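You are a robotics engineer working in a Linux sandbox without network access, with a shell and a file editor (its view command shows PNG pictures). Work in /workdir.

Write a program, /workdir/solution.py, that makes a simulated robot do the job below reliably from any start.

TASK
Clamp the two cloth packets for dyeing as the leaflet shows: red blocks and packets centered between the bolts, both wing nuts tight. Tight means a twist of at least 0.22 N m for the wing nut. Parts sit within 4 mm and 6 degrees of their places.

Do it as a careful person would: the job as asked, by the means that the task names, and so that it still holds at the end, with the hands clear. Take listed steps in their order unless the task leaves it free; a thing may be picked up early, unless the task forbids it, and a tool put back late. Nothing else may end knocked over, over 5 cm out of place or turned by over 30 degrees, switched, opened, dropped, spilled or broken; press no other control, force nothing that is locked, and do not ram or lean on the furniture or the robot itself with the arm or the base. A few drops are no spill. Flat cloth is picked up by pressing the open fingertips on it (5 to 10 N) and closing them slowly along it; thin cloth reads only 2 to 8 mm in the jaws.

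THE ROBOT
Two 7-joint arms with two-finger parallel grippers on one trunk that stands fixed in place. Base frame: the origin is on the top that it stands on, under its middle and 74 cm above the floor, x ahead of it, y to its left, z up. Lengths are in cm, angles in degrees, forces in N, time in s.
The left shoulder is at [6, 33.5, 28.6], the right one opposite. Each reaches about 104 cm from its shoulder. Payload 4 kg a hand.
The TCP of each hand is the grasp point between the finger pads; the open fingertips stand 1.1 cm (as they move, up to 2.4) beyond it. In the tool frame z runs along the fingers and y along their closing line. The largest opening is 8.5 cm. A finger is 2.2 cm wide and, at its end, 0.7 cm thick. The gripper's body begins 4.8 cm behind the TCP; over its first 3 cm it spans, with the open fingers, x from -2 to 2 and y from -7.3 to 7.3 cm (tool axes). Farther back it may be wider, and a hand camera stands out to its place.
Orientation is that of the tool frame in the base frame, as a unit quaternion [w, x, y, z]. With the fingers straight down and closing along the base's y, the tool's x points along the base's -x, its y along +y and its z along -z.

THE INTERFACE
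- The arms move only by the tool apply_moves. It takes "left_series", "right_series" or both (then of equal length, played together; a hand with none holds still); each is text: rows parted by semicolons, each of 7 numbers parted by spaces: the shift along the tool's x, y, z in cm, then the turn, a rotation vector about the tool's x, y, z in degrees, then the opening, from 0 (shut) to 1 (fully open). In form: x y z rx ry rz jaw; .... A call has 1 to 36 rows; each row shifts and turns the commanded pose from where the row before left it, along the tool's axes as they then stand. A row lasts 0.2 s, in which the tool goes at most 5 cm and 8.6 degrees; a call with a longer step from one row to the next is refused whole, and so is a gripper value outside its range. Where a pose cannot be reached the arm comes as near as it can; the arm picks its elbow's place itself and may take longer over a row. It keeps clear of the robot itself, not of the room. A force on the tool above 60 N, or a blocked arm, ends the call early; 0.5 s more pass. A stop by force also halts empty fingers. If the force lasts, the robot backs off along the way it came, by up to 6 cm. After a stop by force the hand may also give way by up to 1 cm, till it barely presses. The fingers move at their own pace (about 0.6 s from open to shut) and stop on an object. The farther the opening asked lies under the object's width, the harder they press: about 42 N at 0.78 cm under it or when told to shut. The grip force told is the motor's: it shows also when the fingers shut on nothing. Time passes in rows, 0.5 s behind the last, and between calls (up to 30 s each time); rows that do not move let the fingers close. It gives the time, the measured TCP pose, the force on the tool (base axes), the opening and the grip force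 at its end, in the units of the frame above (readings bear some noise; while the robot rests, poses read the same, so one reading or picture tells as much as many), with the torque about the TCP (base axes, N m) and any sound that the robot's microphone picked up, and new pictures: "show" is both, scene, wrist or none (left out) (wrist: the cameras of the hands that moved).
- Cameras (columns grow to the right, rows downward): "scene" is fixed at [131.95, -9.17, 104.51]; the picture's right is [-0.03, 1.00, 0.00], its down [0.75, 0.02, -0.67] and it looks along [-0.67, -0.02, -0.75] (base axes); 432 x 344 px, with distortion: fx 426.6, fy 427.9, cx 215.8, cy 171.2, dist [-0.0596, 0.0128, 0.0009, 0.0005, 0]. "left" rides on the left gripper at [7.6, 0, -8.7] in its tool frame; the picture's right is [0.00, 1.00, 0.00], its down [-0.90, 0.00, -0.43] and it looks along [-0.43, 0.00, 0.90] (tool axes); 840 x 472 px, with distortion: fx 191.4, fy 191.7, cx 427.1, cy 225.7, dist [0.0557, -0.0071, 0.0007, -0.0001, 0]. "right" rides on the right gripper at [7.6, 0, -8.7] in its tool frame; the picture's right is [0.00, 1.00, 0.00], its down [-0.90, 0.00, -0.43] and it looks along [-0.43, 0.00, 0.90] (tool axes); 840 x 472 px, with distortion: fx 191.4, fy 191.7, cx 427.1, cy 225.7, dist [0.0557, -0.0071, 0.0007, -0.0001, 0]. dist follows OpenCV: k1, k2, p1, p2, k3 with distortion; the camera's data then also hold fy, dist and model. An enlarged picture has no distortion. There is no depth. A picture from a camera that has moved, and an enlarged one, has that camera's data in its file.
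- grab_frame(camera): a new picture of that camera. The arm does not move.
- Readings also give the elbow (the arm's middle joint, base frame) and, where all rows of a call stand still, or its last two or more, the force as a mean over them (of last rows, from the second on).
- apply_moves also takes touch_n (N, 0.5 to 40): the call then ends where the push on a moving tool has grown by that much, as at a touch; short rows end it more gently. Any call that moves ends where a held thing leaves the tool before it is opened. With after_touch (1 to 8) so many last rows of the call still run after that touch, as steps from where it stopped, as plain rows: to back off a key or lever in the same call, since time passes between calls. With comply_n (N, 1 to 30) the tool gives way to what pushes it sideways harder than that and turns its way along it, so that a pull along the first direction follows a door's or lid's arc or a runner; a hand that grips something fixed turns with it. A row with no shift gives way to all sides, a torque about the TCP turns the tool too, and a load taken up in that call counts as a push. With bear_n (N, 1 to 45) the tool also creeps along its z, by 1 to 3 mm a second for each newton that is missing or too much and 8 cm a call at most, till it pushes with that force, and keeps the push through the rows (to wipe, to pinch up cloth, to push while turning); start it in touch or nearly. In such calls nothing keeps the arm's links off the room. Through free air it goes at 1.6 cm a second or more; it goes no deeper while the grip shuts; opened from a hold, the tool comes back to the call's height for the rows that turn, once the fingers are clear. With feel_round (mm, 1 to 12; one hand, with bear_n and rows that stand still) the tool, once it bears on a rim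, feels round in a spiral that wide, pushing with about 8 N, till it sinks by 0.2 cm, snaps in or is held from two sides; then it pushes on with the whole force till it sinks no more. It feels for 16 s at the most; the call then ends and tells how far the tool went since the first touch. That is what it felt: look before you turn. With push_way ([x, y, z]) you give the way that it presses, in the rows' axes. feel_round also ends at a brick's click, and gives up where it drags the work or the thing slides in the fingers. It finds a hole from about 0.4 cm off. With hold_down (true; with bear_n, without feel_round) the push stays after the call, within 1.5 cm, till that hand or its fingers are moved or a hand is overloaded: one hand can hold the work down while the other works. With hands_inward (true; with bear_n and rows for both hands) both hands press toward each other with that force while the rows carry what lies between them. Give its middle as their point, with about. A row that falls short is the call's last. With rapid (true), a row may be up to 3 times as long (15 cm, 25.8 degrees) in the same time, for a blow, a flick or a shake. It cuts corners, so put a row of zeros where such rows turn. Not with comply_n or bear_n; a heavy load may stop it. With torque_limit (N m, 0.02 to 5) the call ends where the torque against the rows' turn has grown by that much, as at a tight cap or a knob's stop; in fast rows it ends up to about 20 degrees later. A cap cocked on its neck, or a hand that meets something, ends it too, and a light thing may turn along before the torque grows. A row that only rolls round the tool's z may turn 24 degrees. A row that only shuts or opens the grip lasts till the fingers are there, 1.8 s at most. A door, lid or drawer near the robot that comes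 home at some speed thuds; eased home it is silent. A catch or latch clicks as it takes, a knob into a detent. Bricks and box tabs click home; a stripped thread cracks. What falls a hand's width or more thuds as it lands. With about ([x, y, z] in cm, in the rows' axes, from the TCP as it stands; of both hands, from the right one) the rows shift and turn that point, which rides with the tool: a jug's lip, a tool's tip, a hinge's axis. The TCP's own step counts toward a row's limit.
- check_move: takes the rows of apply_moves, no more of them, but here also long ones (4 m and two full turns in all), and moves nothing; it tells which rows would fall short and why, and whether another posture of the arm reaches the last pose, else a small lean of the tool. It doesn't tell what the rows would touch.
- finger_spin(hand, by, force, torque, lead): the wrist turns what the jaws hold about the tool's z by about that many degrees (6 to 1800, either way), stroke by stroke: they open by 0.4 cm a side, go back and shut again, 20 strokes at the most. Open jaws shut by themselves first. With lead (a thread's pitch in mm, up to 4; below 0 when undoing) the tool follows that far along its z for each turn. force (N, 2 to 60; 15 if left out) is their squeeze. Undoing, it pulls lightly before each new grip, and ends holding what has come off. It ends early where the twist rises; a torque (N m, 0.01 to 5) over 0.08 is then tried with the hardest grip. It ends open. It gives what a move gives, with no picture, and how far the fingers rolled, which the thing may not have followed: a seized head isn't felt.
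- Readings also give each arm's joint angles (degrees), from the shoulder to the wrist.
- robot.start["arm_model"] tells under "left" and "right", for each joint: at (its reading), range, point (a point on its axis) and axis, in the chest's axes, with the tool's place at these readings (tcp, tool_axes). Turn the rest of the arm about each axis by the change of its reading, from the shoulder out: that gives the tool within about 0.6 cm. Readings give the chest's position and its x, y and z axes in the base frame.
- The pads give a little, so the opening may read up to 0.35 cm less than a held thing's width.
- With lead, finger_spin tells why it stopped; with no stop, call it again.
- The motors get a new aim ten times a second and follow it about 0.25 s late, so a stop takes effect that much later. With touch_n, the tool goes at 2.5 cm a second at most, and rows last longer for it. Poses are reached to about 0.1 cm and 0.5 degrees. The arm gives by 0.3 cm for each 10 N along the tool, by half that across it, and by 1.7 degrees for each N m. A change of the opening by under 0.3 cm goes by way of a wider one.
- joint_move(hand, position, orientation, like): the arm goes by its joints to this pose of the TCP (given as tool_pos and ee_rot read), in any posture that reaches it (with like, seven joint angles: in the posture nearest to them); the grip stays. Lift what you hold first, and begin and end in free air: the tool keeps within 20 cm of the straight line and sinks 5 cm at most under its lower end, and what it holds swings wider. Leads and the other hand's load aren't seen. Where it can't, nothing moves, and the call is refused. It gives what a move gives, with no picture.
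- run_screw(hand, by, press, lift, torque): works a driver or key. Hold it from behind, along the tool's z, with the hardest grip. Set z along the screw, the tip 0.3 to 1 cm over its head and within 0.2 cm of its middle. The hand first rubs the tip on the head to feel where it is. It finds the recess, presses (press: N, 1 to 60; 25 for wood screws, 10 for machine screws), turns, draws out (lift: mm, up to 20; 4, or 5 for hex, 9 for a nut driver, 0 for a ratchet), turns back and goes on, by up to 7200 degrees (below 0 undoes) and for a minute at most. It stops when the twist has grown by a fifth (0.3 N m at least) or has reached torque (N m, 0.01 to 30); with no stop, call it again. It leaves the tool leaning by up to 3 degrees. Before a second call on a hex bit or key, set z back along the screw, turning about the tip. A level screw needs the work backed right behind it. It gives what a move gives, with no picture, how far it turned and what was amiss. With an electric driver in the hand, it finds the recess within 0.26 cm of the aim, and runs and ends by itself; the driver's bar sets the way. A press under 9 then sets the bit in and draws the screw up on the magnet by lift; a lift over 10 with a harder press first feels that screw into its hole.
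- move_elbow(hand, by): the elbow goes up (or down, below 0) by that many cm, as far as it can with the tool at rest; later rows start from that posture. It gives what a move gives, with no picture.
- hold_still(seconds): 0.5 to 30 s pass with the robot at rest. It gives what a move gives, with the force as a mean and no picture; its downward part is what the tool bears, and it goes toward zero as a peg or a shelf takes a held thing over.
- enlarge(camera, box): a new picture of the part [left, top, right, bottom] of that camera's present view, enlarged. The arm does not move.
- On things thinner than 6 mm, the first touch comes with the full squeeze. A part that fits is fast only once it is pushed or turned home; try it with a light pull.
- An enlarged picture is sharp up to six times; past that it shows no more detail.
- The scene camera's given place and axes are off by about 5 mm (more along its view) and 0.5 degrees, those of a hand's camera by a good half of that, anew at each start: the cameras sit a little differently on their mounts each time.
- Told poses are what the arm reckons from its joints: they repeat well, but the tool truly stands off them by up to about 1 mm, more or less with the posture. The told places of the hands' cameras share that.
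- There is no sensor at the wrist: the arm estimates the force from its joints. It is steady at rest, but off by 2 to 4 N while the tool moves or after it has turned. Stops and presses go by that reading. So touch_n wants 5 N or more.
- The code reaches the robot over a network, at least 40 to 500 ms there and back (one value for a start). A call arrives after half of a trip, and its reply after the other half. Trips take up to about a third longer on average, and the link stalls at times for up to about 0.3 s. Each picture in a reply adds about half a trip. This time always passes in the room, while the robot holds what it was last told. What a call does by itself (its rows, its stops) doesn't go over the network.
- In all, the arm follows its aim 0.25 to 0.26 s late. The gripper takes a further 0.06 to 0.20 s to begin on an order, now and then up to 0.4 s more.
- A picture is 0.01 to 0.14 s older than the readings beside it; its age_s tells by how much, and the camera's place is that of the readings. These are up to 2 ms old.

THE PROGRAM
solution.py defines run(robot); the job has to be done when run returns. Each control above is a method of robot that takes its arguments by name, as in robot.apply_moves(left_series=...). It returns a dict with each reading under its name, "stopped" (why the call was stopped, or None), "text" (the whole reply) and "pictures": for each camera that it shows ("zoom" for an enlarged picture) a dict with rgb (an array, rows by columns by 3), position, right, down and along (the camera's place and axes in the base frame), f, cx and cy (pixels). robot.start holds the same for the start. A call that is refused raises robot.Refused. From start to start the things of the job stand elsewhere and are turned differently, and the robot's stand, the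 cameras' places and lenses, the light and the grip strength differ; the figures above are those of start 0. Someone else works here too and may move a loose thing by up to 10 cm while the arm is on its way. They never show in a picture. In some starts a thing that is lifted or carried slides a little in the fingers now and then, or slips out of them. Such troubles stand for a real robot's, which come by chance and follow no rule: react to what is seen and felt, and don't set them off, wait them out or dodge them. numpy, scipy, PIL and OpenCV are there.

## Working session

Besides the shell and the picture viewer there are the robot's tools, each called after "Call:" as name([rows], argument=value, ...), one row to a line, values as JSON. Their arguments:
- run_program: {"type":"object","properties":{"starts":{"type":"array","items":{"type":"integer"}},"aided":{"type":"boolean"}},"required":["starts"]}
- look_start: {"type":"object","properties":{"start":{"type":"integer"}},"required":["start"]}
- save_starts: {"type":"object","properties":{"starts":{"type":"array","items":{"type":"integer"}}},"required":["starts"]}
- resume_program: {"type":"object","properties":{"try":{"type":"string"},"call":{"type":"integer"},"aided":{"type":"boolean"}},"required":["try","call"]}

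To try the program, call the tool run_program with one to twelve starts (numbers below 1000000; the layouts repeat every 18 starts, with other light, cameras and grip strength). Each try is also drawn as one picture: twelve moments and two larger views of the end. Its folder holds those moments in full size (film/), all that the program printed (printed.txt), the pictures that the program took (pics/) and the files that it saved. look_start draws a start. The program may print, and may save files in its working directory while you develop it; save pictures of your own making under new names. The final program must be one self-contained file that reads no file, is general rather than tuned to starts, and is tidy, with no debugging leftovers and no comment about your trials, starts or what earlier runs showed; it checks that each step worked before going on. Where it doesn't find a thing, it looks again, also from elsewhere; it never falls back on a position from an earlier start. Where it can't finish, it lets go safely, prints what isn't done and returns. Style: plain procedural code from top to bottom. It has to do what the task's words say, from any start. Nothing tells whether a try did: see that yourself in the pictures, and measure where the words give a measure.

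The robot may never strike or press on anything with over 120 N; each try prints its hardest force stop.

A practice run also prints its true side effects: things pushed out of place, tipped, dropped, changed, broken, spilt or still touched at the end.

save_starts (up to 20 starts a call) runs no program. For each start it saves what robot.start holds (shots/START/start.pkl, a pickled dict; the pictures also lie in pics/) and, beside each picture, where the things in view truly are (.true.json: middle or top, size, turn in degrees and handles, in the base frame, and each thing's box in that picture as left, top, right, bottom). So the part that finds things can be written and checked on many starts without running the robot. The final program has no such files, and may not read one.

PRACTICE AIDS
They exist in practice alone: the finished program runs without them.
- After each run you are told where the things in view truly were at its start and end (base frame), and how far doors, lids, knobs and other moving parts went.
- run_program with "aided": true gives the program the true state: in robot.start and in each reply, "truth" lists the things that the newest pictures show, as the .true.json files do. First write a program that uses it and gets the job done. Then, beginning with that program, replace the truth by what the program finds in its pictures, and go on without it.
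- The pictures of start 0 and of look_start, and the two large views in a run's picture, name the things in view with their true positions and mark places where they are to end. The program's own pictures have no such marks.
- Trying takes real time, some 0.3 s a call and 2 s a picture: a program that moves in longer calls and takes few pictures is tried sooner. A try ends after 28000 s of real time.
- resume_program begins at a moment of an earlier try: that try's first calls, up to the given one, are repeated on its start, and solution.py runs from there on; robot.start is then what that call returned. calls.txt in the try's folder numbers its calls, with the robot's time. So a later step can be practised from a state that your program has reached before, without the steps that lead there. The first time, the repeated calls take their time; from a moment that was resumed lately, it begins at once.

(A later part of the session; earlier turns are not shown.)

View /workdir/view/a.png

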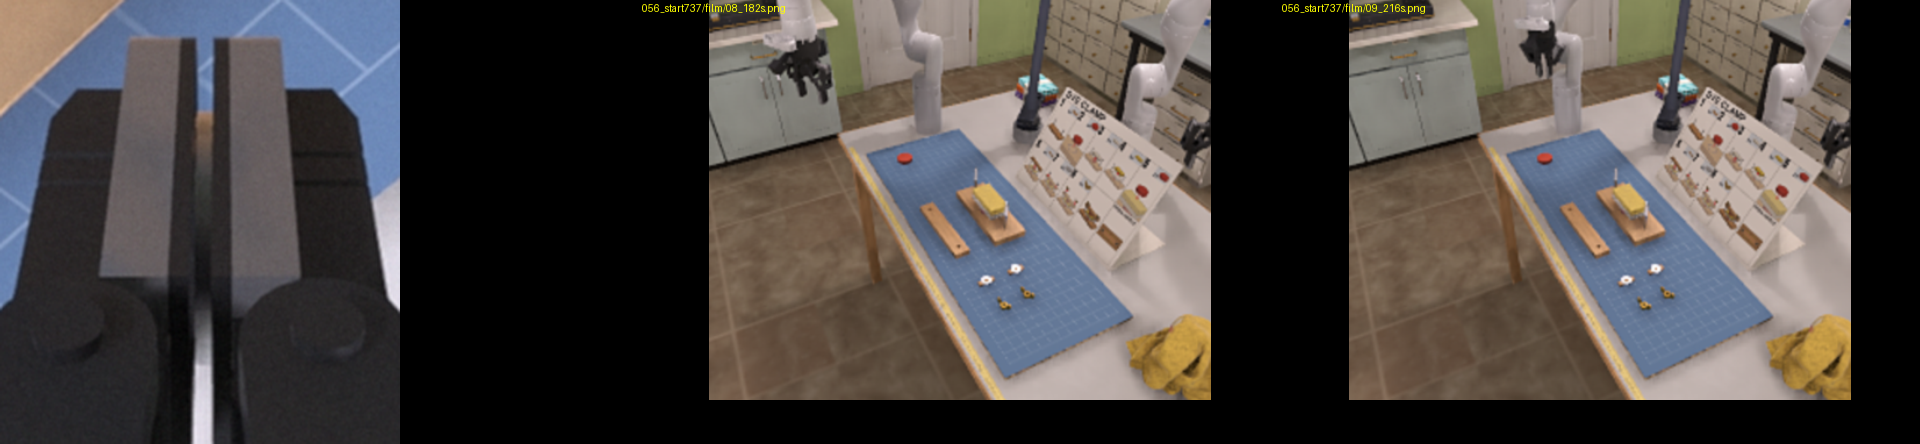

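```bash
cd /workdir; wc -l src/*.py; cat src/a_base.py
```

```text
   311 src/a_base.py
   310 src/b_vision.py
   862 src/c_task.py
    77 src/hooks.py
  1483 src/main.py
  3043 total
"""Clamps two cloth packets for dyeing, in the order that the leaflet shows.

Lengths are in cm, angles in degrees. A pose is a 4 x 4 matrix in the robot's base frame. A part's
frame lies in the middle of its underside, with x along its length. A step that goes wrong raises
RuntimeError; the hand then lets go, looks for the part anew and tries again. LookupError ends the job.
"""
import itertools

import cv2
import numpy as np
from scipy.ndimage import gaussian_filter1d
from scipy.optimize import least_squares
from scipy.spatial.transform import Rotation

# The kit: colour, length, width and height of each part (of a wing nut: its hub).
KIT = {
    'base': ('wood', 22.0, 9.0, 2.2),
    'block': ('red', 4.55, 4.55, 1.3),
    'white packet': ('white', 10.2, 5.15, 1.6),
    'yellow packet': ('yellow', 10.2, 5.15, 1.6),
    'bar': ('wood', 20.4, 4.0, 1.6),
    'washer': ('white', 2.4, 2.4, 0.2),
    'nut': ('yellow', 1.54, 1.54, 1.1),
    'fallen nut': ('yellow', 2.05, 3.85, 1.5),
}
ROUND = ('block', 'washer', 'nut')
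STACK = ('block', 'white packet', 'yellow packet')
MAT_HALF = np.array([43.0, 16.5])
MAT_TOP, STICK_TOP, BASE_TOP, BAR_TOP, BOLT_TOP = 1.1, 1.9, 3.3, 10.7, 11.8
BOLT_X, BOLT_END_RADIUS, RING_RADIUS = 8.0, 0.31, 2.4
HOLE_RADIUS = {'bar': 0.48, 'washer': 0.44, 'nut': 0.425}
WING = [(0.6, 0.3), (1.7, 0.6), (1.97, 1.75), (1.75, 2.05), (1.15, 2.05), (0.6, 1.15)]
FLAT_ANGLE = 22.5       # from a nut's wings to the nearest flat of its hub
PITCH = 0.125
LEAN_BEFORE, LEAN_AFTER = 30, 62        # the hand leans one way, then the other, to stand a fallen nut up
NUT_OPENING = 5.4       # lets the fingers pass round the wings
NUT_AJAR = 2.3          # leaves the hub free but still catches the wings
TWIST = 0.42            # N m that a nut must bear, with a margin over what is asked
TWIST_LIMIT = 0.9       # N m at which the turning stops at once

# The leaflet's steps: the part, the height that it rests at, and its bolt (0: between the bolts).
STEPS = [('block', 3.3, 0), ('white packet', 4.6, 0), ('yellow packet', 6.2, 0), ('block', 7.8, 0),
         ('bar', 9.1, 0), ('washer', BAR_TOP, 1), ('washer', BAR_TOP, -1), ('nut', 11.65, 1), ('nut', 11.65, -1)]
NUT_STARTED, NUT_LOW = 11.56, 10.94     # a nut's height once the thread has taken it, and over its washer

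# Tones as log(red / green) and log(green / blue), counted from the tone of the mat.
TONES = {'mat': (0.02, 0.01), 'white': (0.24, 0.25), 'wood': (0.43, 0.50), 'yellow': (0.35, 0.85),
         'red': (1.05, 0.41)}

HANDS = ('left', 'right')
ARM_REACH, WRIST_TO_TCP, FULL_OPENING = 73.0, 31.0, 8.5
CAMERA_X, CAMERA_Z = 7.6, -8.7
CRUISE, HIGH = 18.0, 33.0
EASY_POSTURE = [0, 25, 0, 85, 0, 70, 0]
FINGERS_DOWN = np.diag([1.0, -1.0, -1.0, 1.0])

state = {}


# ---------------------------------------------------------------- geometry

def wrap(angle, period=360):
    return (angle + period / 2) % period - period / 2


def toward(angle, goal, most):
    """The angle, turned toward the goal by this much at the most."""
    return angle + np.clip(wrap(goal - angle), -most, most)


def shift(x=0.0, y=0.0, z=0.0, rx=0.0, ry=0.0, rz=0.0):
    """The pose made of a shift and a rotation vector."""
    pose = np.eye(4)
    pose[:3, :3] = Rotation.from_rotvec([rx, ry, rz], degrees=True).as_matrix()
    pose[:3, 3] = x, y, z
    return pose


def numbers(pose):
    """The shift and the rotation vector of a pose."""
    return np.r_[pose[:3, 3], Rotation.from_matrix(pose[:3, :3]).as_rotvec(degrees=True)]


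def between(first, second):
    """The second pose in the frame of the first."""
    return np.linalg.inv(first) @ second


def transform(pose, points):
    return np.asarray(points) @ pose[:3, :3].T + pose[:3, 3]


def heading(pose):
    return np.degrees(np.arctan2(pose[1, 0], pose[0, 0]))


def tilt(pose):
    return np.degrees(np.arccos(min(1.0, abs(pose[2, 2]))))


def apart(first, second):
    """The distance of two poses over the table."""
    return np.linalg.norm(first[:2, 3] - second[:2, 3])


def bearing(first, second):
    """The direction from one pose to another."""
    x, y, _ = second[:3, 3] - first[:3, 3]
    return np.degrees(np.arctan2(y, x))


def upright(point, angle=0.0):
    return shift(*point, rz=angle)


def at_height(pose, z):
    return shift(z=z - pose[2, 3]) @ pose


def straightened(pose, z):
    """The tool pose at height z, with the fingers straight down."""
    return upright([*pose[:2, 3], z], heading(pose)) @ FINGERS_DOWN


def on_base(x, z):
    """The pose on the long axis of the clamp's base, x from its middle, at height z."""
    return at_height(state['base'] @ shift(x), z)


def off_mat(points):
    """How far the points lie outside the mat; below 0 on it."""
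    return (abs(transform(np.linalg.inv(state['mat']), points)[..., :2]) - MAT_HALF).max(axis=-1)


# ---------------------------------------------------------------- arms

def call(name, **arguments):
    reply = getattr(state['robot'], name)(**arguments)
    state['now'].update(reply)
    return reply


def tool(hand):
    """The measured pose of the TCP."""
    w, x, y, z = state['now'][hand + '_ee_rot']
    return shift(*state['now'][hand + '_tool_pos'], *Rotation.from_quat([x, y, z, w]).as_rotvec(degrees=True))


def opening(hand):
    return state['now'][hand + '_grip_width']


def tip_depth(width):
    """How far the fingertips stand beyond the TCP at this opening."""
    return np.sqrt(5.7 ** 2 - (width / 2 - 0.55) ** 2) - 3.28


def outward(hand, pose):
    """The direction from the hand's shoulder to the pose."""
    return bearing(upright(state['shoulder'][hand]), pose)


def across(hand, points):
    """How far the arm turns toward the other one to reach these points; far across it meets the trunk."""
    x, y, _ = np.moveaxis(points - state['shoulder'][hand], -1, 0)
    return np.degrees(np.arctan2(-np.sign(state['shoulder'][hand][1]) * y, x))


def swing(hand, pose):
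    """How far the camera's side of the hand is turned from outward; the wrist ends near 180."""
    return wrap(heading(pose) - outward(hand, pose))


def spare_reach(hand, pose):
    """How much farther out over the table the arm could bring this tool pose.

    A low wrist gets less reach, for it would lay the upper arm on the leaflet.
    """
    wrist = pose[:3, 3] - WRIST_TO_TCP * pose[:3, 2] - state['shoulder'][hand]
    reach = ARM_REACH - 0.3 * max(0.0, 8 - wrist[2])
    return np.sqrt(max(0.0, reach ** 2 - wrist[2] ** 2)) - np.linalg.norm(wrist[:2])


def within_reach(hand, pose, least=0.0):
    """The tool pose, drawn toward the shoulder till the arm has this much reach to spare."""
    wrist = pose[:2, 3] - WRIST_TO_TCP * pose[:2, 2] - state['shoulder'][hand][:2]
    return shift(*wrist / np.linalg.norm(wrist) * min(0.0, spare_reach(hand, pose) - least)) @ pose


def play(hand, course, **options):
    """Runs the hand through (pose, opening) pairs, a row each. Returns why it stopped, or None."""
    for first in range(0, len(course), 36):
        aim, rows = state['aim'][hand], []
        for pose, width in course[first:first + 36]:
            row = np.round(numbers(between(aim, pose)), 2)
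            aim = aim @ shift(*row)
            rows.append(' '.join('%.2f' % value for value in row) + ' %.3f' % min(1.0, width / FULL_OPENING))
            state['jaw'][hand] = width
        stopped = call('apply_moves', **{hand + '_series': ';'.join(rows)}, **options)['stopped']
        miss = numbers(between(aim, tool(hand)))
        if np.linalg.norm(miss[3:]) > 2:
            aim = tool(hand)
        elif stopped or 'bear_n' in options or np.linalg.norm(miss[:3]) > 0.4:
            aim = aim @ shift(*miss[:3])
        state['aim'][hand] = aim
        if stopped:
            return stopped
    return None


def line(hand, start, goal, stride):
    """Poses from start to goal, a row apart, on the way round that the wrist allows and within reach."""
    joint = state['wrist_way'][hand] * state['now'][hand + '_joint angles'][6]
    begin = swing(hand, start)
    if start is state['aim'][hand]:
        begin = joint + wrap(begin - joint)
    turn = swing(hand, goal) - begin + wrap(outward(hand, goal) - outward(hand, start))
    lean = numbers(between(shift(rz=turn) @ start, goal))[3:]
    way = goal[:3, 3] - start[:3, 3]
    count = int(max(np.linalg.norm(way) / stride, (abs(turn) + np.linalg.norm(lean)) / 8.3)) + 1
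    poses, least = [], min(0.0, spare_reach(hand, start), spare_reach(hand, goal))
    for share in np.arange(1, count + 1) / count:
        pose = shift(rz=turn * share) @ start @ shift(0, 0, 0, *lean * share)
        pose[:3, 3] = start[:3, 3] + way * share
        poses.append(within_reach(hand, pose, least))
    return poses


def move(hand, *goals, width=None, stride=4.5):
    """Moves through free air by way of these poses, with a pause at each corner."""
    start, poses = state['aim'][hand], []
    for goal in goals:
        if np.abs(numbers(between(start, goal))).max() > 0.01 or goal is goals[-1]:
            poses += poses[-1:] + line(hand, start, goal, stride)
            start = goal
    stopped = play(hand, [(pose, state['jaw'][hand] if width is None else width) for pose in poses])
    if stopped:
        raise RuntimeError('a move was stopped: ' + stopped)
    miss = numbers(between(goals[-1], tool(hand)))
    if np.linalg.norm(miss[:3]) > 2 or np.linalg.norm(miss[3:]) > 10:
        raise RuntimeError('a move fell short')


def set_opening(hand, width):
    play(hand, [(state['aim'][hand], width)] * 2)


def settle(hand, goal, tolerance):
    """Nudges the hand, ever more gently, till it measures right over the goal."""
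    for gain in 0.8, 0.7, 0.5, 0.5, 0.4, 0.4, 0.3:
        error = goal[:3, 3] - tool(hand)[:3, 3]
        turn = wrap(heading(goal) - heading(tool(hand)))
        if np.hypot(np.linalg.norm(error[:2]), 0.07 * turn) < tolerance:
            return
        aim = state['aim'][hand]
        nudged = shift(rz=gain * turn) @ aim
        nudged[:3, 3] = aim[:3, 3] + gain * error
        move(hand, nudged)
    if apart(goal, tool(hand)) > 0.3:
        raise RuntimeError('the arm does not reach its place')


def lower(hand, depth, force, stride=0.1):
    """Goes straight down by depth (below 0: up), or till the hand meets this force."""
    aim = state['aim'][hand]
    poses = [shift(z=-z) @ aim for z in np.linspace(0, depth, int(abs(depth) / stride) + 2)[1:]]
    return play(hand, [(pose, state['jaw'][hand]) for pose in poses], touch_n=force)


def way_up(hand, z):
    """The pose over the hand, at height z or higher."""
    aim = state['aim'][hand]
    return within_reach(hand, at_height(aim, max(z, aim[2, 3])))


def wound_up(hand, limit):
    """Whether the shoulder and the upper arm have turned far against each other."""
    joints = state['now'][hand + '_joint angles']
    return max(abs(joints[0]), abs(joints[2])) > limit


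def raise_elbow(hand):
    """Lifts an elbow that has sunk to one side, away from the leaflet."""
    if abs(state['now'][hand + '_joint angles'][2]) > 40:
        call('move_elbow', hand=hand, by=15)


def park(hand):
    """Takes the hand up and out to its own side, high enough to pass over the leaflet."""
    x, y, _ = state['shoulder'][hand]
    rest = upright([x + 43, y + np.sign(y) * 12, HIGH], np.sign(y) * 15) @ FINGERS_DOWN
    start = way_up(hand, CRUISE)
    move(hand, start, within_reach(hand, straightened(start, HIGH)), rest)
    if wound_up(hand, 60):
        turn = np.roll(Rotation.from_matrix(rest[:3, :3]).as_quat(), 1)
        call('joint_move', hand=hand, position=rest[:3, 3].tolist(), orientation=turn.tolist(), like=EASY_POSTURE)
        state['aim'][hand] = tool(hand)
    state['working'].discard(hand)


def travel(hand, goal, width=None):
    """Goes up, across and down to the goal, once the other hand is out of the way."""
    for other in state['working'] - {hand}:
        park(other)
    if wound_up(hand, 120) and not state['held']:
        park(hand)
    state['working'].add(hand)
    start = way_up(hand, CRUISE)
    above = within_reach(hand, at_height(goal, max(start[2, 3], goal[2, 3])))
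    move(hand, start, above, within_reach(hand, goal), width=width, stride=3.5 if state['held'] else 4.5)
    raise_elbow(hand)
```

```bash
cd /workdir; sed -n 1,420p src/c_task.py
```

```text
# ---------------------------------------------------------------- finding the clamp and the parts

def best_hand(part, goal):
    """The hand that reaches the part and its goal best; the working one if both do."""
    def cost(hand):
        there = spare_reach(hand, at_height(part, 7.5) @ FINGERS_DOWN)
        back = spare_reach(hand, at_height(goal, CRUISE) @ FINGERS_DOWN)
        cramped = max(0, across(hand, part[:3, 3]) - 55) / 2
        return max(0, 1 - there) + 8 * (back < 1) + cramped + 0.5 * (hand not in state['working'])
    return min(HANDS, key=cost)


def over(hand, pose, angle, back, z=CRUISE):
    """The tool pose with this heading that stands back from the pose, but not behind the mat."""
    frame = upright([*pose[:2, 3], z], angle) @ shift(-back)
    if state['mat'] is not None:
        behind = max(0.0, between(state['mat'], frame)[1, 3] - MAT_HALF[1])
        frame = shift(*-behind * state['mat'][:3, 1]) @ frame
    return within_reach(hand, frame @ FINGERS_DOWN)


def crosswise(hand):
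    """The heading across the clamp's base that points away from the hand's shoulder."""
    away = outward(hand, state['base'])
    return away + wrap(heading(state['base']) + 90 - away, 180)


def overviews(middle):
    """Pictures of the table from high over several places."""
    for along, turn in (0, 0), (20, 0), (-20, 0), (10, 70), (-10, -70):
        place = middle @ shift(along)
        hand = best_hand(place, place)
        away = outward(hand, place)
        travel(hand, over(hand, place, away + wrap(heading(middle) + 90 - away, 180) + turn, 0, HIGH - 4))
        yield look(hand)


def surveys(middle):
    """Pictures of the table, one after another: from where the cameras are, then from elsewhere."""
    for camera in sorted(state['working']) + ['scene']:
        yield look(camera)
    yield from overviews(middle)


def bolt_end(view, side, reach):
    """The pose of a bolt's end, or of the bore of the nut on it, or None."""
    if side in state['nuts']:
        return find_circle(view, on_base(side * BOLT_X, state['nuts'][side] + KIT['nut'][3]), HOLE_RADIUS['nut'], reach)
    if side not in state['washers']:
        return find_circle(view, on_base(side * BOLT_X, BOLT_TOP), BOLT_END_RADIUS, reach)
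    # The steel end barely shows against the steel washer, so the washer leads the way.
    washer = find_circle(view, on_base(side * BOLT_X, BAR_TOP + 0.1), KIT['washer'][2] / 2, reach)
    if washer is None:
        return None
    end = find_circle(view, at_height(washer, BOLT_TOP), BOLT_END_RADIUS, 0.1)
    return end if end is not None and apart(end, washer) < 0.13 else at_height(washer, BOLT_TOP)


def fix_bolt(hand, side):
    """Shifts the base's pose to where one bolt shows. Returns whether it does."""
    end = bolt_end(look_at(hand, box(on_base(side * BOLT_X, BOLT_TOP), 2.5, 2.5)), side, 0.8)
    if end is not None:
        state['base'] = shift(*(end - on_base(side * BOLT_X, 0))[:2, 3]) @ state['base']
    return end is not None


def fix_base(view, reach=0.8):
    """Takes the base's pose from its two bolts. Returns whether both show where they should."""
    ends = [bolt_end(view, side, reach) for side in (1, -1)]
    if ends[0] is None or ends[1] is None or abs(apart(*ends) - 2 * BOLT_X) > 0.4 * reach:
        return False
    state['base'] = upright([*(ends[0][:2, 3] + ends[1][:2, 3]) / 2, MAT_TOP], bearing(ends[1], ends[0]))
    return True


def adopt_base(view, near, half):
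    """Takes the base's pose from its outline, if the picture shows it. Each bolt keeps its side."""
    for rough in spot(view, 'base', near, half)[:1]:
        pose = measure(view, 'base', rough)
        pose = rough if pose is None else pose
        state['base'] = upright(pose[:3, 3], heading(near) + wrap(heading(pose) - heading(near), 180))
        return True
    return False


def view_base(hand, turn=0, margin=1.0):
    """A picture of the clamp from above."""
    travel(hand, over(hand, state['base'], crosswise(hand) + turn, 5))
    ends = box(on_base(0, BOLT_TOP), BOLT_X + margin + 1, margin + 1)
    return look_at(hand, np.vstack([box(state['base'], 11 + margin, 4.5 + margin, 0, 2.2), ends]))


def sight_base(hand):
    """Looks down on the clamp and renews its pose; looks round for it if it has been moved."""
    view = view_base(hand)
    if fix_base(view):
        return view
    last = state['base']
    for survey in surveys(last):
        if adopt_base(survey, last, 20):
            view = view_base(hand, margin=3)
            if adopt_base(view, state['base'], 3) and fix_base(view):
                return view
    state['base'] = last
    raise RuntimeError('the bolts are not to be seen')


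def calibrate(hand):
    """Finds how the hand's camera truly sits, from three views of the ring and the bolts' ends."""
    marks = np.array([[0, 0, BASE_TOP], [BOLT_X, 0, BOLT_TOP], [-BOLT_X, 0, BOLT_TOP]]) - [0, 0, MAT_TOP]
    sightings = []
    for turn in 55, 0, -55, -25, 25:
        view = view_base(hand, turn, margin=1.5 if sightings else 3.5)
        if not adopt_base(view, state['base'], 4):
            return False
        ring = find_circle(view, on_base(0, BASE_TOP), RING_RADIUS, 1.2)
        for mark, found in zip(marks, (ring, bolt_end(view, 1, 1.2), bolt_end(view, -1, 1.2))):
            if found is not None:
                sightings.append((view, mark, project(view, found[:3, 3])))
        if len(sightings) < 9:
            continue
        give, start = np.array([0.4, 0.4, 0.4, 0.4, 0.4, 0.4, 2, 2, 5]), state['base']

        def misses(values):
            mount, (x, y, angle) = shift(*(values * give)[:6]), (values * give)[6:]
            errors = []
            for seen, mark, pixel in sightings:
                point = transform(start @ shift(x, y, rz=angle), mark)
                scale = np.linalg.norm(point - seen['told'][:3, 3]) / seen['f']
                errors += list((project(dict(seen, pose=seen['told'] @ mount), point) - pixel) * scale)
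            return np.array(errors)

        rough = least_squares(lambda values: np.r_[misses(values) / 0.02, values], np.zeros(9), loss='soft_l1').x
        best = least_squares(lambda values: np.r_[misses(values) / 0.02, values], rough, loss='cauchy').x
        if (np.abs(misses(best)) < 0.05).sum() >= 17:
            state['mount'][hand] = shift(*(best * give)[:6])
            x, y, angle = (best * give)[6:]
            state['base'] = start @ shift(x, y, rz=angle)
            return True
    return False


def find_base():
    """Finds the clamp's base and calibrates the cameras of both hands on it."""
    middle = upright([52, 0, MAT_TOP], 90)
    waiting = list(HANDS)
    for view in surveys(middle):
        if adopt_base(view, middle, 40):
            while waiting and calibrate(waiting[0]):
                waiting.pop(0)
            if not waiting:
                return
    raise RuntimeError('the base of the clamp is not to be found')


def find_mat():
    """Finds the mat's middle and axes, with y toward the robot, where the leaflet stands."""
    points = grid(upright(state['base'][:3, 3]), 60, 0.4)
    for view in overviews(state['base']):
        mask = cv2.morphologyEx(np.uint8(shows(view, 'mat', points) > 0.5), cv2.MORPH_OPEN, np.ones((4, 4)))
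        count, labels, sizes, _ = cv2.connectedComponentsWithStats(mask)
        patches = [index for index in range(1, count) if sizes[index, -1] > sizes[1:, -1].max() / 4]
        if patches:
            middle, sides, angle = cv2.minAreaRect(np.float32(points[np.isin(labels, patches)][:, :2]))
            if np.abs(np.sort(sides)[::-1] - 2 * MAT_HALF).max() < 5:
                mat = upright([*middle, MAT_TOP], angle + 90 * (sides[0] < sides[1]))
                state['mat'] = mat @ shift(rz=180 * (mat[:2, 1] @ middle > 0))
                return
    raise RuntimeError('the mat is not to be found')


def on_stick(view, washer):
    """Whether wood shows through the washer's hole."""
    return shows(view, 'wood', transform(washer, [circle(radius) for radius in (0.15, 0.3, 0.45, 0.6)])).mean() > 0.2


def examine(hand, kind, guess):
    """Looks straight down on a loose part. Returns its kind as it lies, its pose and the picture, or None."""
    _, length, width, _ = KIT[kind]
    for _ in range(2):
        away = outward(hand, guess)
        angle = away if kind in ROUND else away + wrap(heading(guess) + 90 * (kind == 'bar') - away, 180)
        travel(hand, over(hand, guess, angle, CAMERA_X))
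        view = look_at(hand, box(guess, length / 2 + 5, width / 2 + 5))
        roughs = sorted(spot(view, kind, guess, 4, loose=True), key=lambda pose: apart(pose, guess))
        for rough, shape in itertools.product(roughs, ('fallen nut', kind) if kind == 'nut' else [kind]):
            rough = at_height(rough, MAT_TOP if off_mat(rough[:3, 3]) < 1 else 0)
            if kind == 'washer' and on_stick(view, rough):
                rough = at_height(rough, STICK_TOP)
            part = measure(view, shape, rough)
            if part is not None and kind in STACK:
                part = measure_height(view, kind, part)
            if part is not None:
                break
        else:
            return None
        if apart(part, guess) < 2.5:
            break
        guess = part
    return shape, part, view


def guesses(kind):
    """Rough poses of a loose part from one picture after another. Those beside the mat come last."""
    beside = []
    for view in surveys(state['mat']):
        roughs = spot(view, kind, state['mat'], 52, loose=True)
        yield from [rough for rough in roughs if off_mat(rough[:3, 3]) < 0][:2]
        fresh = [rough for rough in roughs if all(apart(rough, other) > 4 for other in beside)]
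        beside += [rough for rough in fresh if off_mat(rough[:3, 3]) >= 0]
    yield from beside


def find_loose(kind, goal, guess):
    """Finds a part on the table. Returns the hand for it and what examine tells of it."""
    for rough in itertools.chain([] if guess is None else [guess], guesses(kind)):
        hand = best_hand(rough, goal)
        found = examine(hand, kind, rough)
        if found:
            return (hand, *found)
    raise LookupError('no %s is to be found' % kind)


def find_on_clamp(hand, kind, level, side):
    """The pose of the part on the clamp, or None if it is not there."""
    if side:
        for _ in range(2):
            bolt = on_base(side * BOLT_X, BOLT_TOP)
            travel(hand, over(hand, bolt, outward(hand, bolt), CAMERA_X))
            view = look_at(hand, box(bolt, 4.5, 4.5))
            part = measure(view, kind, at_height(bolt, level), 3.5 if kind == 'washer' else 0.9)
            if part is not None:
                return part if kind == 'nut' else upright(part[:3, 3], bearing(bolt, part))
            sight_base(hand)
            if apart(bolt, on_base(side * BOLT_X, 0)) < 0.5:
                break
        return None
    view = sight_base(hand)
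    if kind == 'bar':
        pose, share = fit(view, 'rgb', bodies(kind), holes(kind), on_base(0, level), (0.2, 0.2, 0, 0, 0, 2), (0.4, 0.2))
        middle = [transform(pose @ shift(x), circle(1.5, KIT[kind][3])) for x in (-3, 0, 3)]
        return pose if share > 0.4 and shows(view, 'wood', middle).mean() > 0.7 else None
    for rough in spot(view, kind, on_base(0, level), 5):
        part = measure(view, kind, rough)
        if part is not None:
            return part
    return None


# ---------------------------------------------------------------- picking and placing

def clearance(pose, width):
    """How far the hand at this pose, with what it holds, stays from the clamp and the leaflet."""
    balls = [(0, side * y, z, radius) for side in (-1, 1) for y, z, radius in
             ((width / 2 + 0.6, -0.5, 1.2), (width / 2 + 1.3, -3.2, 1.8), (4.7, -8, 2.1))]
    balls += [(0, 0, -8.5, 3.8), (CAMERA_X, 0, -10, 3.0), (0, 0, -15, 4.6), (0, 0, -22, 4.6), (0, 0, -WRIST_TO_TCP, 6)]
    if state['held']:
        kind, held = state['held']
        underside = itertools.product(np.linspace(-0.5, 0.5, 15) * KIT[kind][1], (-width / 2, 0, width / 2), [0])
        balls += [(*point, 0) for point in transform(held, list(underside))]
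    middles, radii = transform(pose, np.array(balls)[:, :3]), np.array(balls)[:, 3]
    x, y, z = transform(np.linalg.inv(at_height(state['base'], 0)), middles).T
    blocks = [(abs(x) - 11, abs(y) - 4.5, z - BASE_TOP),
              (abs(x) - (10.2 if state['top'] > 10 else 5.2), abs(y) - 2.6, z - state['top']),
              (abs(abs(x) - BOLT_X) - 0.4, abs(y) - 0.4, z - BOLT_TOP)]
    gaps = [np.linalg.norm(np.maximum(block, 0), axis=0) for block in blocks]
    gaps.append(0.9 * (MAT_HALF[1] + 2.5 - transform(np.linalg.inv(state['mat']), middles)[:, 1]) + 0.43 * z)
    return (np.min(gaps, axis=0) - radii).min()


def lies_flat(kind, part):
    return kind == 'washer' and abs(part[2, 3] - STICK_TOP) > 0.1


def propped(kind, part):
    """Whether a loose part rests on another, so that it may lie aslant."""
    return kind in STACK and MAT_TOP + 0.1 < part[2, 3] < BASE_TOP - 0.1


def plan_grasp(hand, kind, part, view):
    """The best tool pose and opening to take the part: in reach, clear of its neighbours, upright."""
    _, length, width, _ = KIT[kind]
    wide = width + (2.0 if length > 3 else 1.6)
    lowest = max(MAT_TOP, part[2, 3] - 1) if propped(kind, part) else part[2, 3]
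    tips = lowest + {'bar': 0.05, 'washer': -0.6, 'fallen nut': 0.1}.get(kind, 0.2)
    turns = {'block': range(0, 360, 15), 'nut': (-FLAT_ANGLE, 180 - FLAT_ANGLE)}.get(kind, (0, 180))
    alongs = (0, -1.5, 1.5, -3, 3) if length > 10 else (0,)
    leans = list(itertools.product((0, -6, 6, -12, 12, -20, 20, -30, 30), (0, -4, 4, -8, 8)))
    if lies_flat(kind, part):
        # Level fingertips ride over a washer that lies flat; the corners of leaning ones catch it.
        wide, tips, turns, alongs, leans = width + 0.6, part[2, 3] + 0.3, range(0, 360, 15), (-0.75,), [(8, 0)]
    elif kind == 'washer':
        part = upright(part[:3, 3], heading(state['mat']) + 90)
    elif kind == 'block' and view is None:
        part = upright(part[:3, 3], heading(state['base']))
    x, y = np.meshgrid(np.linspace(-1.4, 1.4, 9), np.linspace(width / 2 + 0.45, wide / 2 + 1.1, 7))
    fingers = np.vstack([np.dstack([x, side * y, 0 * x]) for side in (-1, 1)])
    if view is not None:
        ground = view['mat'] if part[2, 3] else view['white']
        taken = cv2.morphologyEx(1 - ground, cv2.MORPH_OPEN, np.ones((5, 5)))
    options = []
    for turn, along in itertools.product(turns, alongs):
        frame = part @ shift(rz=turn) @ shift(along)
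        cost, best_pitch = abs(along) + abs(swing(hand, frame)) / 90 + 50 * (abs(swing(hand, frame)) > 150), 0
        if kind == 'fallen nut':
            cost, best_pitch = (cost + 12, 0) if turn else (cost, LEAN_BEFORE)
        if view is not None:
            cost += 40 * sample(taken, project(view, transform(frame, fingers))).mean()
        for pitch, roll in leans:
            drop = 1.1 * np.sin(np.radians(abs(pitch))) + width / 2 * np.sin(np.radians(abs(roll)))
            pivot = at_height(frame, tips + 0.7 * drop + 0.5) @ shift(rx=roll, ry=pitch)
            pose = pivot @ FINGERS_DOWN @ shift(z=0.5 - tip_depth(width))
            short = max(0, -spare_reach(hand, pose), -spare_reach(hand, shift(z=3.5) @ pose))
            tight = max(0, 0.3 - clearance(pose, wide)) if view is not None else max(0, abs(wrap(turn, 180)) - 1)
            awry = abs(pitch - best_pitch) / 4 + abs(roll) / 2 + 3 * (pitch != best_pitch or roll != 0)
            options.append((cost + awry + 30 * short + 20 * tight, pose))
    return min(options, key=lambda option: option[0])[1], wide


def still_there(hand, kind, part):
    """Whether the part still lies under the hand that hovers over it."""
    _, length, width, height = KIT[kind]
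    view = look_at(hand, box(part, length / 2 + 2, width / 2 + 2, 0, height))
    if kind == 'fallen nut':
        hub = transform(part, [circle(radius, 1.0, -0.55) for radius in (0.3, 0.6)])
        return shows(view, 'yellow', hub).mean() > 0.45
    if kind == 'nut':
        check = find_circle(view, part @ shift(z=height), HOLE_RADIUS[kind], 0.9)
    else:
        check = measure(view, kind, part)
    return check is not None and apart(check, part) < 0.6


def draw_onto_mat(hand, width):
    """Draws the gripped part that hangs over the mat's edge up that edge, and lets it settle flat."""
    aim = state['aim'][hand]
    steps = [shift(*way * state['mat'][:2, axis], 1.8) for way in (-3.2, 3.2) for axis in (0, 1)]
    goal = min((step @ aim for step in steps), key=lambda pose: off_mat(pose[:3, 3]))
    play(hand, [(pose, 0) for pose in line(hand, aim, goal, 0.4)], touch_n=20)
    set_opening(hand, width + 2)


def pick(hand, kind, part, view):
    """Takes the part; view is the picture of it on the table, None on the clamp. Returns its pose in the tool."""
    _, length, width, _ = KIT[kind]
    grasp, wide = plan_grasp(hand, kind, part, view)
    hover = shift(z=3.5) @ grasp
    travel(hand, hover, wide)
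    if view is not None and not still_there(hand, kind, part):
        raise RuntimeError('the %s is no longer where it was' % kind)
    settle(hand, hover, 0.08 if length < 3 else 0.15)
    lower(hand, tool(hand)[2, 3] - grasp[2, 3], 8, stride=0.4)
    if tool(hand)[2, 3] > grasp[2, 3] + (1.4 if propped(kind, part) else 0.45):
        raise RuntimeError('the fingers met something beside the %s' % kind)
    if lies_flat(kind, part):
        # The fingertips press on the table, but only graze the loose bar, which would tip.
        lower(hand, 0.9 if view is not None else tool(hand)[2, 3] - grasp[2, 3] + 0.13, 5)
    set_opening(hand, width - 0.38 if lies_flat(kind, part) else 0)
    if not width - 0.26 < opening(hand) < width + 0.6:
        raise RuntimeError('the fingers did not close well on the %s' % kind)
    if opening(hand) > width + 0.15 and abs(off_mat(part[:3, 3])) < 1.5:
        draw_onto_mat(hand, width)
        raise RuntimeError('the %s lay aslant on the edge of the mat' % kind)
    x, _, z = between(tool(hand), part)[:3, 3]
    lean = numbers(FINGERS_DOWN @ between(grasp, upright(part[:3, 3], heading(grasp))))[4]
    turn = {'nut': FLAT_ANGLE, 'fallen nut': 180 * (grasp[:3, 0] @ part[:3, 0] < 0)}.get(kind, 0)
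    held = shift(x, 0, z) @ FINGERS_DOWN @ shift(ry=lean) @ shift(rz=turn)
    if lower(hand, -0.9, 10, stride=0.4):
        raise RuntimeError('the %s does not come free' % kind)
    state['held'] = (kind, held)
    move(hand, within_reach(hand, shift(z=max(1.6, 4 - part[2, 3])) @ state['aim'][hand]), stride=1.5)
    return held


def release(hand, width):
    set_opening(hand, width)
    state['held'] = None


def bare_mat(view, points):
    """Where on this grid of points the mat shows, with its printed lines."""
    return cv2.morphologyEx(shows(view, 'mat', points), cv2.MORPH_CLOSE, np.ones((2, 2), np.uint8))


def push_clear(hand, kind, part):
    """Pushes a part that the fingers cannot get round to a place with more room. Returns that place."""
    _, length, width, _ = KIT[kind]
    ajar = 0.4 * width
    travel(hand, over(hand, part, outward(hand, part), 5, HIGH - 4), ajar)
    view = look(hand)
    x, y, _ = np.moveaxis(grid(np.eye(4), 26, 0.5), -1, 0)
    options = []
    for turn in range(0, 360, 15 if kind in ROUND else 90):
        frame = part @ shift(rz=turn)
        deep, broad = np.maximum((width, length) if turn % 180 else (length, width), 4) / 2
        taken = (1 - bare_mat(view, grid(frame, 26, 0.5))) * ((abs(x) > deep + 0.8) | (abs(y) > broad + 0.8))
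        for far, flip in itertools.product((3, 6, 9, 12, 15), (0, 180)):
            behind, place = np.hypot(x + deep + 1.8, y) < 2, np.hypot(x - far, y) < width / 2 + 2.5
            lane = (x > 0) & (x < deep + far) & (abs(y) < broad)
            poses = [frame @ shift(along - deep - 1.1, 0, 0.35 + tip_depth(ajar), rz=flip) @ FINGERS_DOWN
                     for along in np.linspace(-0.7, far, 5)]
            tight = max(max(0, 0.3 - clearance(pose, ajar), -spare_reach(hand, pose)) for pose in poses)
            cost = 10 * (taken[behind].mean() + taken[lane].mean() + 3 * taken[place].mean()) + 3 * tight
            options.append((cost + far / 30 + abs(swing(hand, poses[0])) / 300, poses, frame @ shift(far, rz=-turn)))
    _, poses, goal = min(options, key=lambda option: option[0])
    travel(hand, shift(z=3) @ poses[0])
    if lower(hand, 3, 8, stride=0.4) and tool(hand)[2, 3] > poses[0][2, 3] + 0.45:
        raise RuntimeError('the fingers met something behind the %s' % kind)
    play(hand, [(pose, ajar) for pose in line(hand, state['aim'][hand], poses[-1], 0.5)], touch_n=15)
    back = shift(*0.5 * (poses[0] - poses[1])[:3, 3] / apart(poses[0], poses[1])) @ state['aim'][hand]
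    move(hand, back, at_height(back, 8), stride=2)
    return goal


def free_place(hand):
    """A pose for the held part on a free piece of the mat, within easy reach."""
    kind, held = state['held']
    move(hand, way_up(hand, CRUISE), stride=3)
```

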